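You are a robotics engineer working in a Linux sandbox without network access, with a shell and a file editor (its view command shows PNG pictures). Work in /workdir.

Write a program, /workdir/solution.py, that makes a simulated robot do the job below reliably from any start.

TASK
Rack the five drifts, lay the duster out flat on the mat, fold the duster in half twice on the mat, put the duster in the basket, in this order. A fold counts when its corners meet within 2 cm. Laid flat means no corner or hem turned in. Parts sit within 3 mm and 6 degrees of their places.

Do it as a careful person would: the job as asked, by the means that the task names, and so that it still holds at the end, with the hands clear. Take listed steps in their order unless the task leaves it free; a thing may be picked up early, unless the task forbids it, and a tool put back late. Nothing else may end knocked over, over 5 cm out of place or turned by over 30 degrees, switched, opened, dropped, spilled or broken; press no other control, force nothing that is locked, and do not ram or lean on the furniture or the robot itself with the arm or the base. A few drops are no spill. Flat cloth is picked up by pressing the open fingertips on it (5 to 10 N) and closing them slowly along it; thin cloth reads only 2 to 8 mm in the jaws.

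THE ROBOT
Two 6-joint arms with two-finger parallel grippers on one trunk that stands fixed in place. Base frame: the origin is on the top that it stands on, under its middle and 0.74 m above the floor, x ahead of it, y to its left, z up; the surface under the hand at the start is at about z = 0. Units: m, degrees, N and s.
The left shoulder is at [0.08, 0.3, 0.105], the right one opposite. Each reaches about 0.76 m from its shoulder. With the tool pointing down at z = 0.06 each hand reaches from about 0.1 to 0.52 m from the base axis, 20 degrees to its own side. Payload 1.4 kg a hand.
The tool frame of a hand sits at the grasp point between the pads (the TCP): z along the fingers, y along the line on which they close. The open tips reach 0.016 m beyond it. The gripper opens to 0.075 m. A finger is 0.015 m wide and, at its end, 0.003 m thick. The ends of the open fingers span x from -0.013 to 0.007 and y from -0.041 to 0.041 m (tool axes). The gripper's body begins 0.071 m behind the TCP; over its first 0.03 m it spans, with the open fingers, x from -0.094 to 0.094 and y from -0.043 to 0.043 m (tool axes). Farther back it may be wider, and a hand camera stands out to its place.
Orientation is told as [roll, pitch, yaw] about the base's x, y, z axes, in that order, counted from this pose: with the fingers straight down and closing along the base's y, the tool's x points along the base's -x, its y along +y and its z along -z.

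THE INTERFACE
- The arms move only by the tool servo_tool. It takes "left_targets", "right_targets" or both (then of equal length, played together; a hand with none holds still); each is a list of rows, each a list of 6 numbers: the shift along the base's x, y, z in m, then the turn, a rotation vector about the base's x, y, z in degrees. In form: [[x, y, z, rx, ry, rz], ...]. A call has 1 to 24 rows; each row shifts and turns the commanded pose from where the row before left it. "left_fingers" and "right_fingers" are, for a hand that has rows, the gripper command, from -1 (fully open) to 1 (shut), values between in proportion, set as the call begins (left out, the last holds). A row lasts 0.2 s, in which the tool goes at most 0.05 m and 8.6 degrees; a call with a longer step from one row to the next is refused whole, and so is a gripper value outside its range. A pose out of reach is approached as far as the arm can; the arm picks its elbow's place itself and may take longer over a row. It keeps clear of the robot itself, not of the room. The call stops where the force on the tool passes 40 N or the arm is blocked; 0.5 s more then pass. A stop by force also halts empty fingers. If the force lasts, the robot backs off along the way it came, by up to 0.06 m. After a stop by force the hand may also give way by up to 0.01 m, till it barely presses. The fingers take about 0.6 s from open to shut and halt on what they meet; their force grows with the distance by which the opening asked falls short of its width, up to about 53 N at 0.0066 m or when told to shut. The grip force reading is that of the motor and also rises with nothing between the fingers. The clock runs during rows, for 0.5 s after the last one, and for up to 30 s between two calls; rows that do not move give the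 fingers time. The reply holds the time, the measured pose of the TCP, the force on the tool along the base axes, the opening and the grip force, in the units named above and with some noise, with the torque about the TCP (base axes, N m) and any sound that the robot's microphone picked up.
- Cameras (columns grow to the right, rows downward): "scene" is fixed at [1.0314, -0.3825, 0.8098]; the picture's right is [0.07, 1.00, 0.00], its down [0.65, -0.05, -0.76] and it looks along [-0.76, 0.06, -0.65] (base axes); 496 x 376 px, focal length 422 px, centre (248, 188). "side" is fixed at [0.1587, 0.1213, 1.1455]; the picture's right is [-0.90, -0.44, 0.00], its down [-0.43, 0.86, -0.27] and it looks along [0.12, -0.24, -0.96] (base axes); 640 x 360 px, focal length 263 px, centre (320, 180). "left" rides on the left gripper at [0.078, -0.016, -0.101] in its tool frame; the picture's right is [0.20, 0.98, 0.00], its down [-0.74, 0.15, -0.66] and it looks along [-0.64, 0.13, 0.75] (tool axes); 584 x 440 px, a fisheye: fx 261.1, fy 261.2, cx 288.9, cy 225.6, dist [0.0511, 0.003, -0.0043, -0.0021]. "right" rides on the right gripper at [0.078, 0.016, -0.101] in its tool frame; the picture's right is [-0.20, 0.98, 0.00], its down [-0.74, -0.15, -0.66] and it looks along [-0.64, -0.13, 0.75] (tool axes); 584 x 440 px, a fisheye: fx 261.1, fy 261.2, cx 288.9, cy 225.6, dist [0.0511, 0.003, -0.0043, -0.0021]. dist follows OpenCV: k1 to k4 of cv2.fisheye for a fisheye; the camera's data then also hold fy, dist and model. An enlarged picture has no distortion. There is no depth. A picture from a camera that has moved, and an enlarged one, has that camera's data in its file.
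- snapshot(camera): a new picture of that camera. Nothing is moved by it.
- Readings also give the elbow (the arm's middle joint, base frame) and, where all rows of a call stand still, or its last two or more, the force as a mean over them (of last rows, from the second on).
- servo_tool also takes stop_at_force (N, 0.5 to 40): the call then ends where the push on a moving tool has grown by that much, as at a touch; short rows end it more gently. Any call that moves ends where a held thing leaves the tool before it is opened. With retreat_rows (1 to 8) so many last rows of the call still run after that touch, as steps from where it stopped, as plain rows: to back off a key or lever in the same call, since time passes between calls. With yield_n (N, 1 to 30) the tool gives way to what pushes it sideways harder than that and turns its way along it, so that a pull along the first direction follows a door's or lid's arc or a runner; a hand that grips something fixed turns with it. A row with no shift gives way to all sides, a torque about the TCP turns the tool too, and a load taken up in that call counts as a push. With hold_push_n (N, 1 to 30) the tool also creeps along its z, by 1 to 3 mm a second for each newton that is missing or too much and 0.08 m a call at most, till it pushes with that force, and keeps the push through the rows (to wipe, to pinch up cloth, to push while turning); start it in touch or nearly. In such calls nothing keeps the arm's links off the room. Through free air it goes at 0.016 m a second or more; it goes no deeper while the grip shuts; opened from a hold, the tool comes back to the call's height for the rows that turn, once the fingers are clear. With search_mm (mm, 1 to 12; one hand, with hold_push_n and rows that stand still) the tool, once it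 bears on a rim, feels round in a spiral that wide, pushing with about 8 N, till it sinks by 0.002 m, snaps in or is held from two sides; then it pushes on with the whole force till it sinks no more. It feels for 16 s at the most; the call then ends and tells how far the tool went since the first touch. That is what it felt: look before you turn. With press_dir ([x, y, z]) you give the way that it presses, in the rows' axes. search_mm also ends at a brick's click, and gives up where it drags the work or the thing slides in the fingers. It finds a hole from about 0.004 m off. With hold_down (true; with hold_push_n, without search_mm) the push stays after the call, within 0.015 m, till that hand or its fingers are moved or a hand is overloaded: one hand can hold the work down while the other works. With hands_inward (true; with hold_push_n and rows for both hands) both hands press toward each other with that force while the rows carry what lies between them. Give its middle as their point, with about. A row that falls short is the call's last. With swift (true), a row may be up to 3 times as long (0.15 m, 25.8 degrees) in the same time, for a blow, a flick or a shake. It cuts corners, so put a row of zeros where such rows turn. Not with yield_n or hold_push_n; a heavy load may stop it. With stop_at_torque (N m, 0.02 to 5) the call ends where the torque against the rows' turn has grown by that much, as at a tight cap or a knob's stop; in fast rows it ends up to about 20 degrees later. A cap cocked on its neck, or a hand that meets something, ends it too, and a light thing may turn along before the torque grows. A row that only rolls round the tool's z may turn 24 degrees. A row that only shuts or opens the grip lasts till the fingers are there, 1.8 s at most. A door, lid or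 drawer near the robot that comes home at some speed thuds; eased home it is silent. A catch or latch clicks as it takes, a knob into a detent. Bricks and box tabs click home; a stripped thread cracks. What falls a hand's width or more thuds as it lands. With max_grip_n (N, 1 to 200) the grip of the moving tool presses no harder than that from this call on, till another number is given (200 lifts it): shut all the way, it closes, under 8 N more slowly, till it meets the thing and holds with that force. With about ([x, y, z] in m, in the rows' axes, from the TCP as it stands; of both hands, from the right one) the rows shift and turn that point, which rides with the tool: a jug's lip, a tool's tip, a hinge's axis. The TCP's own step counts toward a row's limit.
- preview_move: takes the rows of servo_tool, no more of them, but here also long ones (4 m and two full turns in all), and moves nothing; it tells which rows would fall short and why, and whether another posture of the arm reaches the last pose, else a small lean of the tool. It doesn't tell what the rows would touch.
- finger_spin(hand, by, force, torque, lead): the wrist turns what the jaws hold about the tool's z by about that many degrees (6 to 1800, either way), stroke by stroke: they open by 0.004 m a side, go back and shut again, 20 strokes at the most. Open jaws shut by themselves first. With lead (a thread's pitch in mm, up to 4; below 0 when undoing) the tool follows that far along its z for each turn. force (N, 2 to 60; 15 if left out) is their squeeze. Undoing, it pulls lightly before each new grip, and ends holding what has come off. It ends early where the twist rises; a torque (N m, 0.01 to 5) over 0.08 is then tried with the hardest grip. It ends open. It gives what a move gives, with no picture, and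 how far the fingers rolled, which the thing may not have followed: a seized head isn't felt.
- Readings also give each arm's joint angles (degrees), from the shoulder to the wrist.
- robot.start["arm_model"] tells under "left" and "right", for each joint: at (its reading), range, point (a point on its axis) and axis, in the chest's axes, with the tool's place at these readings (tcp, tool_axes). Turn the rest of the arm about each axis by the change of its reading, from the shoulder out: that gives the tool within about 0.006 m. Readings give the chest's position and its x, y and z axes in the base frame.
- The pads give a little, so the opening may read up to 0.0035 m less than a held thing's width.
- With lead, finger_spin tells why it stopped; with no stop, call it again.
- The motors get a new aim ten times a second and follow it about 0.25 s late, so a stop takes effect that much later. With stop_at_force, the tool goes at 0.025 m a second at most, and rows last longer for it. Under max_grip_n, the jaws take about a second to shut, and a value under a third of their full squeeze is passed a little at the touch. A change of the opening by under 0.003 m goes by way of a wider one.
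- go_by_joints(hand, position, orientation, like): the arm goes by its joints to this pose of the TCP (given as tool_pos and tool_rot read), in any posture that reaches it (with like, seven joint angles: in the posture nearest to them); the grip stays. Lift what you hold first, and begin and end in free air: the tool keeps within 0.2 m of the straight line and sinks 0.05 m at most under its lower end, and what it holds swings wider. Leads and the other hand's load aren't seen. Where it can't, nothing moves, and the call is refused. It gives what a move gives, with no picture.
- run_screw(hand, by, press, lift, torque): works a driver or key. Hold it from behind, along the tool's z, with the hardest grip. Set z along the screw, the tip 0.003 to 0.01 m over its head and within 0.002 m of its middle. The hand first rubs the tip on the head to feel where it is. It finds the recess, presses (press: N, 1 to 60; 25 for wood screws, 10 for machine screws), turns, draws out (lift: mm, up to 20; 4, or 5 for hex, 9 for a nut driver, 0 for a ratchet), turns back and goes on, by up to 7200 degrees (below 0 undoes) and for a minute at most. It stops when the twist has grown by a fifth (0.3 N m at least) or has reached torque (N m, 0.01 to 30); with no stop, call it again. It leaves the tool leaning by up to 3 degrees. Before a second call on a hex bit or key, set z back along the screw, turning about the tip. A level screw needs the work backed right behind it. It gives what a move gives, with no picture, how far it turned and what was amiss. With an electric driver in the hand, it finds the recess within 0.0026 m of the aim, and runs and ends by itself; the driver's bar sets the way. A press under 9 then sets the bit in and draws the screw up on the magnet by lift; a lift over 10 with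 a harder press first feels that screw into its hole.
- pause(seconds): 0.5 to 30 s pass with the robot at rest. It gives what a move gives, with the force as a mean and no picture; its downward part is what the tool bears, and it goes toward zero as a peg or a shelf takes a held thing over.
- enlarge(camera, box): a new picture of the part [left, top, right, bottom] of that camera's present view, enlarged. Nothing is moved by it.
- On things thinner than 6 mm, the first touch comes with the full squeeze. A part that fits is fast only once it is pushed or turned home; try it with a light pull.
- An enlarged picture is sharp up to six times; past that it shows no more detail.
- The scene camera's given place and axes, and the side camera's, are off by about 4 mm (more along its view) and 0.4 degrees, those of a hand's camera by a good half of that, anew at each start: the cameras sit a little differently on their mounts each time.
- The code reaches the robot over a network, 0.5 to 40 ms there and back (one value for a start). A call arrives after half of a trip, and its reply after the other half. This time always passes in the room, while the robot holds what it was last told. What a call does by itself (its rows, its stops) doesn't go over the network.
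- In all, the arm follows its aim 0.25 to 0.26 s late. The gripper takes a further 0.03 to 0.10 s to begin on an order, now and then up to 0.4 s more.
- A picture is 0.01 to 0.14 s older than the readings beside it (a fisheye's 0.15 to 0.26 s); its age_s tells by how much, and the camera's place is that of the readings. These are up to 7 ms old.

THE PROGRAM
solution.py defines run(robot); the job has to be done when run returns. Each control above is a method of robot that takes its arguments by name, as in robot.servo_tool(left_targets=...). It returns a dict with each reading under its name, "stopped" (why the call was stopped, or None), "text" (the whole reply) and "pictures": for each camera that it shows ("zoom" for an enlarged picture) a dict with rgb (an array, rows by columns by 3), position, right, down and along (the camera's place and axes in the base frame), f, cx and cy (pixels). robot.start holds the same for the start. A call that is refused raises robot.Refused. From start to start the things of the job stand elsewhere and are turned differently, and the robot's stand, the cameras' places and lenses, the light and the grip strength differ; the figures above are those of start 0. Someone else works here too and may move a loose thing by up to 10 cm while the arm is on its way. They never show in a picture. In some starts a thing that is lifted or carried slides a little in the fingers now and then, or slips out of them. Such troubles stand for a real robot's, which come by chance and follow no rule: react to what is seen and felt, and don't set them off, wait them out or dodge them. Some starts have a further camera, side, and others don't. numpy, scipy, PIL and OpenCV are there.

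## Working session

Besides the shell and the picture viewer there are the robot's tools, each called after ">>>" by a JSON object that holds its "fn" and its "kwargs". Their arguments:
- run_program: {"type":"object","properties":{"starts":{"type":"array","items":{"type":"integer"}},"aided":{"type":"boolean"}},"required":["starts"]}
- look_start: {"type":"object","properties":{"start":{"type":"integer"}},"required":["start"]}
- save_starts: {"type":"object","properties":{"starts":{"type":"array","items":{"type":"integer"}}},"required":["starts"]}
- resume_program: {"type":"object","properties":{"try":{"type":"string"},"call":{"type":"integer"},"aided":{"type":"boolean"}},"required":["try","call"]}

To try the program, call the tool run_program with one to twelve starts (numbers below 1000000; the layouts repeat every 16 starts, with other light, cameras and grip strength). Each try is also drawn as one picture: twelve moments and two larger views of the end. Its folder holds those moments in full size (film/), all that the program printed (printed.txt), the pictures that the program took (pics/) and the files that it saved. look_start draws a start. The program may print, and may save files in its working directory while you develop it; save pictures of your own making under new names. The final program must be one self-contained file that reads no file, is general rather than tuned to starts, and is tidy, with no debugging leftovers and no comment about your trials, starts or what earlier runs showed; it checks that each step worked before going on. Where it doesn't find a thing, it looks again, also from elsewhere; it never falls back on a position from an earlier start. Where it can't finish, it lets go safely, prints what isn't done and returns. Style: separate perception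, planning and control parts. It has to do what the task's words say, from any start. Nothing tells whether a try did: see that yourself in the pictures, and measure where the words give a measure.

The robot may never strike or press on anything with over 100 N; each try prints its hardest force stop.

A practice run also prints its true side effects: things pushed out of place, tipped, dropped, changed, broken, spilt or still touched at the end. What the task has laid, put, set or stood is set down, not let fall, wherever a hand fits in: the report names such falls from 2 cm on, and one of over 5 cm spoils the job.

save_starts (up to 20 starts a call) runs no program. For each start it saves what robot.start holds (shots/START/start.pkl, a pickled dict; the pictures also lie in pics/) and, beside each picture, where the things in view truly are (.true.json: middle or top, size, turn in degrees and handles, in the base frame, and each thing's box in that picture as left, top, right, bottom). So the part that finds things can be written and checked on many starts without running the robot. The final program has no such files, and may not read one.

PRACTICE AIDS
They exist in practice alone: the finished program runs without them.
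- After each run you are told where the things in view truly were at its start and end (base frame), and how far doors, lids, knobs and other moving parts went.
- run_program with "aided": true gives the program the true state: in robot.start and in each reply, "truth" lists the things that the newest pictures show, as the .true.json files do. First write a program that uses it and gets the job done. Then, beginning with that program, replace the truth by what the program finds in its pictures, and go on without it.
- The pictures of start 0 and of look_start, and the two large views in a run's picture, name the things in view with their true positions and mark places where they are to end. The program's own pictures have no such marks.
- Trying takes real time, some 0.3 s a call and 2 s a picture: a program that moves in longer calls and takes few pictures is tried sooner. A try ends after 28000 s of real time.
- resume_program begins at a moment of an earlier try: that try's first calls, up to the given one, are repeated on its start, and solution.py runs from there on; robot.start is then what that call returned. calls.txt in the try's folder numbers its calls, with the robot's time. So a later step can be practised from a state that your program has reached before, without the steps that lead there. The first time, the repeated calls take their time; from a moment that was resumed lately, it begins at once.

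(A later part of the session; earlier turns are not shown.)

View /workdir/my/m.png

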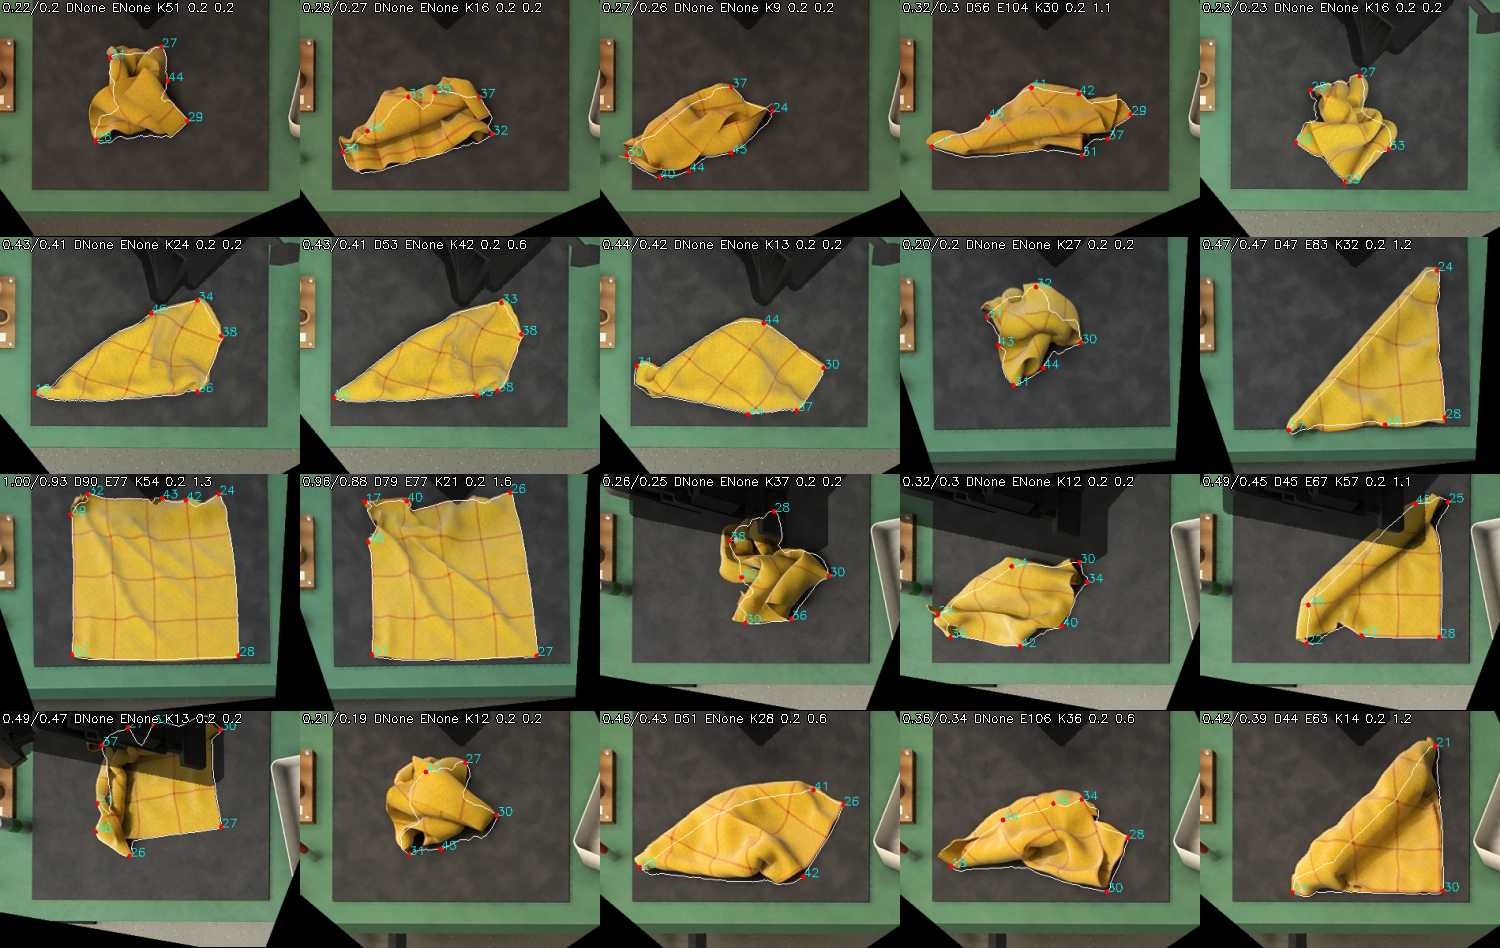

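```bash
cd /workdir; ls; cat mk; wc -l src/*
```

```text
__pycache__
dev.py
exp
fake.py
mk
mont.py
my
pics
runs
shots
solution.py
src
start0
#!/bin/bash
# ./mk eN  -> dev build ; ./mk -> final build
cd /workdir
if [ -z "$1" ]; then cat src/*.py > solution.py; else cat src/*.py exp/devlib.py $(for a in "$@"; do echo exp/$a.py; done) > solution.py; fi
python3 -m py_compile solution.py
  234 src/10_geometry.py
  154 src/20_views.py
  219 src/30_mat.py
  202 src/40_drifts.py
   79 src/45_duster.py
  122 src/60_paths.py
  105 src/62_drift_plans.py
  143 src/64_cloth_plans.py
  175 src/70_control.py
  147 src/80_racking.py
   76 src/82_duster.py
 1656 total
```

```bash
cd /workdir; cat src/10_geometry.py src/20_views.py src/30_mat.py
```

```text
"""Racks five bearing drifts, lays a duster flat, folds it twice and puts it in a basket.

The parts of this file, in order: geometry, perception, planning, control and the job itself.
Lengths are in metres and angles in degrees; places are in the robot's base frame.
"""
import copy
import itertools
from dataclasses import dataclass
from typing import NamedTuple

import cv2
import numpy as np
from scipy import ndimage
from scipy.optimize import least_squares
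from scipy.spatial.transform import Rotation

# ======================================================================================
# Geometry
# ======================================================================================

LEFT, RIGHT = HANDS = ("left", "right")
OTHER = {LEFT: RIGHT, RIGHT: LEFT}
UP = np.array([0.0, 0.0, 1.0])
FINGERS_DOWN = np.diag([-1.0, 1.0, -1.0])

FOOT = {LEFT: np.array([0.06, 0.3]), RIGHT: np.array([0.06, -0.3])}
MIRROR = {LEFT: -1.0, RIGHT: 1.0}
SHOULDER_OUT, SHOULDER_UP = 0.02, 0.105
UPPER_ARM, FOREARM, WRIST_LINK = 0.264, 0.2523, 0.074
FOREARM_CRANK = np.radians(13.77)
WRIST_IN_TOOL = np.array([-0.044, 0.0, -0.1663])
JOINT_LOW = np.array([-148.0, -88.0, 30.0, -88.0, 2.0, -118.0])
JOINT_HIGH = np.array([173.0, 118.0, 175.0, 88.0, 178.0, 118.0])
JAW_SPAN = 0.075
TIP = np.array([-0.002, 0.0, 0.016])


def unit(v):
    v = np.asarray(v, float)
    return v / np.maximum(np.linalg.norm(v, axis=-1, keepdims=True), 1e-12)


def length(v):
    return np.linalg.norm(v, axis=-1)


def dot(a, b):
    return np.sum(a * b, axis=-1)


def column(values):
    return np.asarray(values, float)[..., None]


def at_height(xy, z):
    """The point or points xy, put at height z."""
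    xy = np.asarray(xy, float)
    return np.stack(np.broadcast_arrays(xy[..., 0], xy[..., 1], z), axis=-1)


def bearing(v):
    return np.degrees(np.arctan2(np.asarray(v)[..., 1], np.asarray(v)[..., 0]))


def heading(angle):
    return np.stack([np.cos(np.radians(angle)), np.sin(np.radians(angle))], axis=-1)


def across(v):
    """The level vector or vectors v, turned a quarter turn to the left."""
    return np.stack([-v[..., 1], v[..., 0]], axis=-1)


def wrap(angle, period=360.0):
    return (angle + period / 2) % period - period / 2


def turn(rotvec):
    """The rotation matrix for a rotation vector, or for each of many."""
    rotvec = np.asarray(rotvec, float)
    return Rotation.from_rotvec(rotvec.reshape(-1, 3), degrees=True).as_matrix().reshape(rotvec.shape + (3,))


def turn_between(start, end):
    return Rotation.from_matrix(end @ np.swapaxes(start, -1, -2)).as_rotvec(degrees=True)


def leaning(lean, towards):
    """The turn that swings downward fingers by `lean` towards the bearing `towards`."""
    return turn(column(lean) * at_height(-across(heading(towards)), 0.0))


def attitude(yaw, lean=0.0):
    """Tool axes with a level closing line, the fingers leaning towards the bearing `yaw`."""
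    return leaning(lean, yaw) @ turn(column(yaw) * UP) @ FINGERS_DOWN


def arm_bearing(hand, point):
    return bearing(np.asarray(point)[..., :2] - FOOT[hand])


class Pose(NamedTuple):
    """A tool's place and its axes as columns; both may be stacks of many."""
    position: np.ndarray
    axes: np.ndarray

    @classmethod
    def placing(cls, local, point, axes):
        """The pose with these axes that puts the point `local` of the tool at `point`."""
        return cls(point - axes @ local, axes)

    @classmethod
    def stacked(cls, poses):
        return cls(*map(np.array, zip(*poses)))

    def item(self, index):
        return Pose(self.position[index], self.axes[index])

    def at(self, local):
        return self.position + self.axes @ local

    def to_local(self, points):
        return (points - self.position) @ self.axes

    def moved(self, shift):
        return Pose(self.position + shift, self.axes)

    def changed(self, step):
        """The pose after a step: a shift, then a rotation vector."""
        return Pose(self.position + step[..., :3], turn(step[..., 3:]) @ self.axes)

    def step_to(self, other):
        return np.concatenate([other.position - self.position, turn_between(self.axes, other.axes)], axis=-1)


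@dataclass
class Frame:
    """A place and a turn on the table."""
    centre: np.ndarray
    yaw: float

    def to_base(self, local):
        local = np.asarray(local, float)
        axis = heading(self.yaw)
        return self.centre + local[..., :1] * axis + local[..., 1:2] * across(axis)

    def to_local(self, points):
        axis = heading(self.yaw)
        return (np.asarray(points)[..., :2] - self.centre) @ np.stack([axis, across(axis)], axis=1)

    def corners(self, size):
        """The corners of a rectangle of this size, anticlockwise."""
        return self.to_base(np.array([[-1, -1], [1, -1], [1, 1], [-1, 1]]) * np.asarray(size) / 2)


def joint_angles(hand, pose):
    """The six joint angles for a tool pose; the elbow is straight where the arm is too short."""
    wrist, fingers = pose.at(WRIST_IN_TOOL), pose.axes[..., 2]
    out = at_height(unit(wrist[..., :2] - FOOT[hand]), 0.0)
    pitch = np.arctan2(dot(fingers, out), fingers[..., 2]) % (2 * np.pi)
    side = np.arcsin(np.clip(dot(fingers[..., :2], across(out)), -1, 1))
    r = length(wrist[..., :2] - FOOT[hand]) - SHOULDER_OUT - WRIST_LINK * np.sin(pitch)
    h = wrist[..., 2] - SHOULDER_UP - WRIST_LINK * np.cos(pitch)
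    bend = np.arccos(np.clip((r * r + h * h - UPPER_ARM ** 2 - FOREARM ** 2) / (2 * UPPER_ARM * FOREARM), -1, 1))
    shoulder = np.arctan2(r, h) - np.arctan2(FOREARM * np.sin(bend), UPPER_ARM + FOREARM * np.cos(bend))
    elbow = bend + FOREARM_CRANK
    unrolled = column(np.cos(pitch)) * out - column(np.sin(pitch)) * UP
    roll = np.arctan2(-dot(unrolled, pose.axes[..., 1]), dot(unrolled, pose.axes[..., 0]))
    sign = MIRROR[hand]
    angles = (sign * np.radians(bearing(out)), shoulder, elbow, pitch - shoulder - elbow,
              np.pi / 2 - sign * side, sign * roll)
    return np.degrees(np.stack(angles, axis=-1))


def arm_shape(hand, angles):
    """For six joint angles: the shoulder, the elbow and two points of the wrist, and the tool's pose."""
    sign = MIRROR[hand]
    out = at_height(heading(sign * np.asarray(angles)[..., 0]), 0.0)
    _, shoulder, elbow, nod, side, roll = column(np.moveaxis(np.radians(angles), -1, 0))
    pitch, side = shoulder + elbow + nod, sign * (np.pi / 2 - side)
    points = [at_height(FOOT[hand], SHOULDER_UP) + SHOULDER_OUT * out]
    for link, slope in ((UPPER_ARM, shoulder), (FOREARM, shoulder + elbow - FOREARM_CRANK), (WRIST_LINK, pitch)):
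        points.append(points[-1] + link * (np.sin(slope) * out + np.cos(slope) * UP))
    z = np.cos(side) * unit(points[3] - points[2]) + np.sin(side) * at_height(across(out), 0.0)
    unrolled = np.cos(pitch) * out - np.sin(pitch) * UP
    x = np.cos(roll) * unrolled + np.sin(sign * roll) * np.cross(z, unrolled)
    return points, Pose.placing(WRIST_IN_TOOL, points[3], np.stack([x, np.cross(z, x), z], axis=-1))


def tool_pose(hand, angles):
    return arm_shape(hand, angles)[1]


def jacobian(hand, angles):
    """The tool's step for a degree of each joint, as columns."""
    return 100 * tool_pose(hand, angles).step_to(tool_pose(hand, angles + 0.01 * np.eye(6))).T


def joint_room(hand, pose):
    """How far the joint nearest to its end is from it; below zero for a pose out of reach."""
    angles = joint_angles(hand, pose)
    return np.minimum(angles - JOINT_LOW, JOINT_HIGH - angles).min(axis=-1)


HAND_BALLS = np.array([[0.09, 0.0, -0.116, 0.042], [0.03, 0.0, -0.145, 0.02], [-0.044, 0.0, -0.14, 0.04],
                       *([x, y, -0.085, 0.032] for x in (-0.074, -0.02) for y in (-0.03, 0.03)),
                       [-0.03, 0.0, -0.035, 0.03], [0.0, 0.0, 0.0, 0.02]])
ARM_RADIUS = 0.037
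TRUNK_BALLS = np.array([[0.0, 0.0, 0.02, 0.055], *([0.0, 0.0, z, 0.035] for z in np.arange(0.08, 0.6, 0.05))])


def balls_of(hand, pose):
    """Balls (x, y, z, radius) that cover the foot with the upper arm, the forearm with the wrist, and the hand."""
    points = arm_shape(hand, joint_angles(hand, pose))[0]
    points = [np.broadcast_to(at_height(FOOT[hand], 0.02), points[0].shape)] + points
    links = [np.linspace(a, b, count, axis=-2) for a, b, count in zip(points, points[1:], (3, 8, 6, 2))]
    upper, lower = (np.insert(np.concatenate(links[i:i + 2], axis=-2), 3, ARM_RADIUS, axis=-1) for i in (0, 2))
    gripper = np.stack([np.insert(pose.at(ball[:3]), 3, ball[3], axis=-1) for ball in HAND_BALLS], axis=-2)
    return upper, lower, gripper


def gap_between(balls, others):
    a, b = balls[..., :, None, :], others[..., None, :, :]
    return (length(a[..., :3] - b[..., :3]) - a[..., 3] - b[..., 3]).min(axis=(-1, -2))


def gap_to_body(hand, pose):
    """The room between a hand and its own upper arm, or between the arm and the trunk."""
    upper, lower, gripper = balls_of(hand, pose)
    return np.minimum(gap_between(upper, gripper), gap_between(np.concatenate([lower, gripper], axis=-2), TRUNK_BALLS))


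def gap_between_arms(poses):
    return gap_between(*(np.concatenate(balls_of(hand, poses[hand]), axis=-2) for hand in HANDS))

# ======================================================================================
# Perception: pictures
# ======================================================================================


def box_points(xs, ys, zs):
    return np.array(list(itertools.product(xs, ys, zs)), float)


TRUNK_PARTS = [box_points((-0.05, 0.05), (-0.05, 0.05), (0.0, 0.06)), box_points((-0.02, 0.02), (-0.02, 0.02), (0.0, 1.0))]


def hand_parts(opening):
    """Corner points of the gripper's convex parts, in tool axes."""
    finger = np.vstack([box_points((-0.008, 0.004), (0.0, 0.003), (0.017,)),
                        box_points((-0.085, 0.012), (0.0, 0.025), (-0.064,))]) + [0, opening / 2, 0]
    return [finger, finger * [1, -1, 1],
            box_points((-0.094, 0.002), (-0.066, 0.066), (-0.066, -0.1)),
            box_points((-0.078, -0.01), (-0.034, 0.034), (-0.1, -0.2))]


def camera_parts(hand):
    """Corner points of a hand's camera and of its stalk, in tool axes."""
    box = box_points((0.07, 0.108), (-0.004, 0.04), (-0.132, -0.094))
    stalk = np.vstack([box_points((-0.01,), (-0.01, 0.01), (-0.16, -0.145)), box_points((0.09,), (0.005, 0.025), (-0.14, -0.125))])
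    return [corners * [1, MIRROR[hand], 1] for corners in (box, stalk)]


def points_within(corners, count=5):
    """Points on all the lines between the corners of a convex body."""
    first, second = np.triu_indices(len(corners), 1)
    return np.unique(np.linspace(corners[first], corners[second], count).reshape(-1, 3).round(4), axis=0)


@dataclass
class Chart:
    """A grid of square cells on the table: rows grow with x, columns with y."""
    low: np.ndarray
    high: np.ndarray
    cell: float

    @classmethod
    def around(cls, centre, reach, cell):
        """A square chart with a cell right at its centre."""
        reach = cell * np.ceil(reach / cell)
        return cls(centre - reach, centre + reach + cell / 2, cell)

    def places(self):
        xs, ys = (np.arange(self.low[i], self.high[i], self.cell) for i in (0, 1))
        return np.stack(np.meshgrid(xs, ys, indexing="ij"), axis=-1)

    def place(self, pixels):
        return self.low + np.asarray(pixels, float)[..., ::-1] * self.cell

    def pixel(self, places):
        return ((np.asarray(places)[..., :2] - self.low) / self.cell)[..., ::-1]


def read_at(image, pixels):
    """The values of an image at pixels [..., (column, row)]; zero outside it."""
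    shape = pixels.shape[:-1]
    grid = np.ascontiguousarray(pixels, np.float32).reshape(shape[0] if shape else 1, -1, 2)
    return cv2.remap(image.astype(np.float32), grid, None, cv2.INTER_LINEAR).reshape(shape + image.shape[2:])


def mean_over(image, window):
    """At each cell, the mean of the image over the window put there."""
    return cv2.filter2D(image.astype(np.float32), -1, window / window.sum(), borderType=cv2.BORDER_CONSTANT)


class View:
    """A picture with its camera's geometry."""

    def __init__(self, picture):
        self.rgb = np.asarray(picture["rgb"], np.float32)
        self.position = np.array(picture["position"], float)
        axes = np.stack([picture["right"], picture["down"], picture["along"]], axis=1)
        self.axes = Rotation.from_matrix(axes).as_matrix()
        self.focal = np.array([picture["f"], picture.get("fy", picture["f"])])
        self.centre = np.array([picture["cx"], picture["cy"]]) - 0.5
        self.fisheye = picture.get("model") == "fisheye"
        self.clear = np.ones(self.rgb.shape[:2], np.uint8)
        self.off_axis = np.linspace(0.0, 1.5, 1501)
        if self.fisheye:
            self.radii = self.off_axis * np.polyval([*picture["dist"][::-1], 1.0], self.off_axis ** 2)
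            rows, columns = np.indices(self.clear.shape)
            self.clear[np.hypot(columns - self.centre[0], rows - self.centre[1]) > 1.1 * self.focal[0]] = 0
        else:
            self.radii = np.tan(self.off_axis)

    def project(self, points):
        local = (np.asarray(points) - self.position) @ self.axes
        radius = np.interp(np.arctan2(length(local[..., :2]), local[..., 2]), self.off_axis, self.radii)
        return self.centre + self.focal * unit(local[..., :2]) * np.asarray(radius)[..., None]

    def rays(self, pixels):
        flat = (np.asarray(pixels, float) - self.centre) / self.focal
        angle = np.asarray(np.interp(length(flat), self.radii, self.off_axis))[..., None]
        return np.concatenate([unit(flat) * np.sin(angle), np.cos(angle)], axis=-1) @ self.axes.T

    def on_level(self, pixels, z):
        """Where the rays through these pixels meet the level z."""
        return meet_level(self.position, self.rays(pixels), z)

    def look_up(self, points):
        """The colours at these points, and whether the picture shows them."""
        pixels = self.project(points)
        return read_at(self.rgb, pixels), read_at(self.clear, pixels) > 0.99

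    def hide(self, parts, margin=4):
        """Marks what these convex bodies, each given by its corner points, cover in the picture."""
        for points in map(points_within, parts):
            points = points[unit(points - self.position) @ self.axes[:, 2] > 0.1]
            if len(points) > 2:
                hull = cv2.convexHull(self.project(points).round().astype(np.int32))
                cv2.fillConvexPoly(self.clear, hull, 0)
                cv2.polylines(self.clear, [hull], True, 0, 2 * margin)

    def camera_after(self, step, pivot):
        """The camera's place and axes after a step that turns about `pivot`."""
        rotation = turn(step[3:])
        return pivot + step[:3] + rotation @ (self.position - pivot), rotation @ self.axes


def meet_level(origin, rays, z):
    return origin[:2] + rays[..., :2] * ((z - origin[2]) / np.minimum(rays[..., 2:], -1e-3))


def greenness(rgb):
    return (rgb[..., 1] - rgb[..., 0]) / (rgb[..., 1] + rgb[..., 0] + 8.0)


def yellowness(rgb):
    return (rgb[..., 0] - rgb[..., 2]) / (rgb[..., 0] + rgb[..., 2] + 8.0)


def arm_parts(hand, pose, opening, with_camera=True):
    """Corner points of convex bodies that cover an arm with its hand, in the base frame."""
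    angles = joint_angles(hand, pose)
    joints = [at_height(FOOT[hand], 0.035)] + arm_shape(hand, angles)[0]
    cube = ARM_RADIUS * box_points((-1, 1), (-1, 1), (-1, 1)) @ turn(MIRROR[hand] * angles[0] * UP).T
    carried = hand_parts(opening) + (camera_parts(hand) if with_camera else [])
    return ([pose.position + corners @ pose.axes.T for corners in carried]
            + [np.vstack([a + cube, b + cube]) for a, b in zip(joints, joints[1:])])


def peak_offsets(scores, offsets):
    """For each row of scores, the offset of its peak (between samples) and the peak's height."""
    best = np.clip(scores.argmax(axis=1), 1, scores.shape[1] - 2)
    before, top, after = (scores[np.arange(len(scores)), best + i] for i in (-1, 0, 1))
    between = np.clip(0.5 * (after - before) / np.maximum(2 * top - before - after, 1e-9), -1, 1)
    return offsets[best] + between * (offsets[1] - offsets[0]), top



# ======================================================================================
# Perception: the mat and the rack, to whose edges all pictures are tied
# ======================================================================================

MAT_TOP = 0.003
DRIFT_WIDTHS = np.array([0.016, 0.019, 0.022, 0.026, 0.03])
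FINE_SEARCH = 0.004
TABLE_COLOUR = np.array([96.0, 138.0, 108.0])


def is_table(rgb):
    return greenness(rgb) > 0.1


def is_grey(rgb):
    return (np.abs(greenness(rgb)) < 0.07) & (np.abs(yellowness(rgb)) < 0.16)


def is_wood(rgb):
    return (greenness(rgb) < -0.05) & (yellowness(rgb) > 0.18)


class Slab:
    """A flat rectangular thing that is fixed on the table. Each kind has its size, top and colour."""

    def __init__(self, frame):
        self.frame = frame

    def beyond(self, points):
        """How far these points lie outside; below zero for points on the slab."""
        return (np.abs(self.frame.to_local(points)) - self.size / 2).max(axis=-1)

    def edge_marks(self, view, search):
        """Finds the edge within `search` of where it is expected: pixels, points on it, outward normals."""
        points, normals = rectangle_rim(self.frame, self.size)
        points = at_height(points, np.where(dot(view.position[:2] - points, normals) > 0, 0.0, self.top))
        offsets = np.arange(-search - 0.004, search + 0.004, 0.0005)
        outward = at_height(normals, 0.0)
        rgb, shown = view.look_up(points[:, None] + column(offsets) * outward[:, None])
        fits = np.roll(self.has_colour(rgb) & shown, 8, axis=1) & np.roll(is_table(rgb) & shown, -8, axis=1)
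        fits[:, :8] = fits[:, -8:] = False
        rise = ndimage.gaussian_filter1d(rgb[..., 1] - rgb[..., 0], 2.0, axis=1, order=1)
        offset, strength = peak_offsets(np.where(fits, rise, 0.0), offsets)
        good = strength > 0.6
        return view.project(points + column(offset) * outward)[good], points[good], normals[good]

    def fit_to(self, view, search):
        """Moves the frame onto the edges that the picture shows. Returns how many marks then agree."""
        for reach in (search, search / 2, FINE_SEARCH, FINE_SEARCH):
            pixels, points, normals = self.edge_marks(view, reach)
            if len(pixels) < 10:
                return 0
            gaps = edge_gaps(view.position, view.rays(pixels), points, normals)
            slopes = np.column_stack([normals, dot(across(points[:, :2] - self.frame.centre), normals), np.ones(len(gaps))])
            fit = least_squares(lambda x: np.append(slopes @ x - gaps, x[3]), np.zeros(4), loss="soft_l1", f_scale=reach / 8)
            self.frame = Frame(self.frame.centre + fit.x[:2], self.frame.yaw + np.degrees(fit.x[2]))
        return np.sum(np.abs(fit.fun) < self.size.max() / 150)


class Mat(Slab):
    size, top, period = np.array([0.42, 0.45]), MAT_TOP, 180
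    has_colour = staticmethod(is_grey)


class Rack(Slab):
    """A wooden plate with a tube for each drift."""
    size, top, period = np.array([0.136, 0.156]), 0.0078, 360
    has_colour = staticmethod(is_wood)
    SOCKETS = np.array([[0.012, -0.048], [0.012, 0.0], [0.012, 0.048], [-0.04, -0.028], [-0.04, 0.028]])
    BORES = DRIFT_WIDTHS / 2 + 0.0003
    BORE_TOP, LIP, WALL = 0.024, 0.026, 0.005

    def __init__(self, frame):
        super().__init__(frame)
        self.filled = np.zeros(len(self.SOCKETS), bool)

    def socket(self, index):
        return self.frame.to_base(self.SOCKETS[index])

    def edge_marks(self, view, search):
        marks = super().edge_marks(view, search)
        if search > FINE_SEARCH or self.filled.all():
            return marks
        return tuple(map(np.concatenate, zip(marks, self.bore_marks(view))))

    def bore_marks(self, view):
        """Marks like those of the edge, where the dark bores of the empty tubes meet their bright lips."""
        empty = np.repeat(np.flatnonzero(~self.filled), 20)
        normals = heading(18.0 * np.arange(len(empty)))
        points = at_height(self.socket(empty) + column(self.BORES[empty]) * normals, self.BORE_TOP)
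        offsets, outward = np.arange(-0.004, 0.004, 0.0002), at_height(normals, 0.0)
        rgb, shown = view.look_up(points[:, None] + column(offsets) * outward[:, None])
        rise = ndimage.gaussian_filter1d(np.log(rgb[..., 0] + 5.0), 2.5, axis=1, order=1)
        offset, strength = peak_offsets(rise * is_wood(rgb), offsets)
        sight = view.position - points
        good = (strength > 0.03) & shown.all(axis=1) & (dot(sight, outward) < 0.8 * sight[:, 2])
        return view.project(points + column(offset) * outward)[good], points[good], normals[good]


def rectangle_rim(frame, size, count=24):
    """Points along a rectangle's sides, and the outward normals there."""
    corners = frame.corners(size)
    sides = np.roll(corners, -1, axis=0) - corners
    share = column(np.linspace(0.04, 0.96, count))
    return (corners[:, None] + share * sides[:, None]).reshape(-1, 2), np.repeat(-across(unit(sides)), count, axis=0)


def edge_gaps(origin, rays, points, normals):
    """How far outside the edges through `points` these rays pass."""
    return dot(meet_level(origin, rays, points[:, 2:]) - points[:, :2], normals)


def rough_frame(view, slab, chart):
    """Where within the chart this picture shows a rectangle like the slab on the table, or None."""
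    rgb, shown = view.look_up(at_height(chart.places(), slab.top))
    evidence = (slab.has_colour(rgb) & shown).astype(np.float32) - (is_table(rgb) & shown)
    window = Chart.around(np.zeros(2), length(slab.size) / 2 + 6 * chart.cell, chart.cell).places()
    candidates = []
    for yaw in range(-90, 90, 5):
        beyond = type(slab)(Frame(np.zeros(2), yaw)).beyond(window) / chart.cell
        inner, outer = np.abs(beyond + 2.4) < 2.4, np.abs(beyond - 2.4) < 2.4
        _, top, _, pixel = cv2.minMaxLoc(mean_over(evidence, inner) - mean_over(evidence, outer))
        candidates.append((top, Frame(chart.place(pixel), float(yaw))))
    top, frame = max(candidates, key=lambda candidate: candidate[0])
    return frame if top > 0.7 else None


def find_slab(kind, view, chart):
    """The slab of this kind as the picture shows it within the chart, or None."""
    frame = rough_frame(view, kind(None), chart)
    if frame is None:
        return None
    slabs = [kind(Frame(frame.centre, wrap(frame.yaw + quarter, kind.period))) for quarter in range(0, kind.period, 90)]
    support = [slab.fit_to(view, 5 * chart.cell) for slab in slabs]
    return slabs[np.argmax(support)] if max(support) >= 20 else None


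def tie(view, slab, pivot, guess, spread):
    """Corrects a view's pose by the edges of a slab.

    The correction is a step about `pivot`, expected to be `guess` with the covariance `spread`.
    Returns the step found and its covariance.
    """
    as_read = copy.copy(view)
    root = np.linalg.cholesky(spread)
    x, doubt = np.zeros(6), np.eye(6)
    rounds = ((0.045, 5.0), (0.014, 2.0), (FINE_SEARCH, 1.0))
    for search, scale in rounds[0 if np.diag(spread)[3:].max() > 1.0 else 1:]:
        view.position, view.axes = as_read.camera_after(guess + root @ x, pivot)
        pixels, points, normals = slab.edge_marks(view, search)
        if len(pixels) < 8:
            x, doubt = np.zeros(6), np.eye(6)
            break
        rays = view.rays(pixels) @ view.axes
        along, outward = (view.project(points + at_height(0.001 * way, 0.0)) - view.project(points)
                          for way in (across(normals), normals))
        weight = 2000 * np.minimum(np.abs(dot(outward, across(unit(along)))), 1.0)

        def misfit(x):
            position, axes = as_read.camera_after(guess + root @ x, pivot)
            gaps = weight * edge_gaps(position, rays @ axes.T, points, normals)
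            return np.append(np.sign(gaps) * scale * np.sqrt(np.log1p((gaps / scale) ** 2)), x)

        fit = least_squares(misfit, x, method="lm", max_nfev=150)
        x, doubt = fit.x, np.linalg.inv(0.25 * fit.jac.T @ fit.jac + 0.75 * np.eye(6))
    view.position, view.axes = as_read.camera_after(guess + root @ x, pivot)
    return guess + root @ x, root @ doubt @ root.T


class ArmError:
    """A Kalman filter for the difference between an arm's readings and its true pose.

    Its values: the play of each joint, the offset of each joint, the sag of three joints,
    the shift of the foot, and the shift and turn of the hand's camera on its mount.
    """
    DOUBT = np.array([0.25, 0.25, 0.25, 0.3, 0.4, 0.3] + [1.0, 1.3, 1.3, 3.0, 3.0, 3.0] + [3.0, 3.0, 1.0]
                     + [0.01] * 3 + [0.002] * 3 + [0.25] * 3)

    def __init__(self, hand):
        self.hand = hand
        self.values = np.zeros(len(self.DOUBT))
        self.spread = np.diag(self.DOUBT ** 2)

    def effects(self, read):
        """The step of the tool's camera for a unit of each value, as columns."""
        angles = joint_angles(self.hand, read)
        joints = jacobian(self.hand, angles)
        points = np.array(arm_shape(self.hand, angles)[0])
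        load, shoulder, elbow = length(np.array([(points[3] + read.position) / 2, *points[:2]])[:, :2] - FOOT[self.hand])
        sag = joints[:, 1:4] * [load - shoulder, load - elbow, np.sin(np.radians(angles[1:4].sum()))]
        return np.hstack([joints, joints, sag, np.eye(6, 3), np.kron(np.eye(2), read.axes)])

    def of_tool(self, read):
        """The step from a tool pose as it is read to the true one."""
        return self.effects(read)[:, :-6] @ self.values[:-6]

    def forget_play(self, travel):
        """Accounts for the joints having moved by `travel`."""
        kept = np.append(np.exp(-travel / 4.0), np.ones(len(self.DOUBT) - 6))
        self.values *= kept
        self.spread = np.outer(kept, kept) * self.spread + np.diag((1 - kept ** 2) * self.DOUBT ** 2)

    def loosen(self):
        """Accounts for the pictures being tied to another slab from now on."""
        self.spread = self.spread + np.diag((0.4 * self.DOUBT) ** 2)

    def learn(self, view, read, slab):
        """Corrects a view of the hand's camera, and learns from the correction."""
        effects = self.effects(read)
        guess, spread = effects @ self.values, effects @ self.spread @ effects.T
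        if slab is None:
            view.position, view.axes = view.camera_after(guess, read.position)
            return
        step, left_over = tie(view, slab, read.position, guess, spread)
        gain = self.spread @ effects.T @ np.linalg.inv(spread)
        self.values = self.values + gain @ (step - guess)
        self.spread = self.spread - gain @ (spread - left_over) @ gain.T
```

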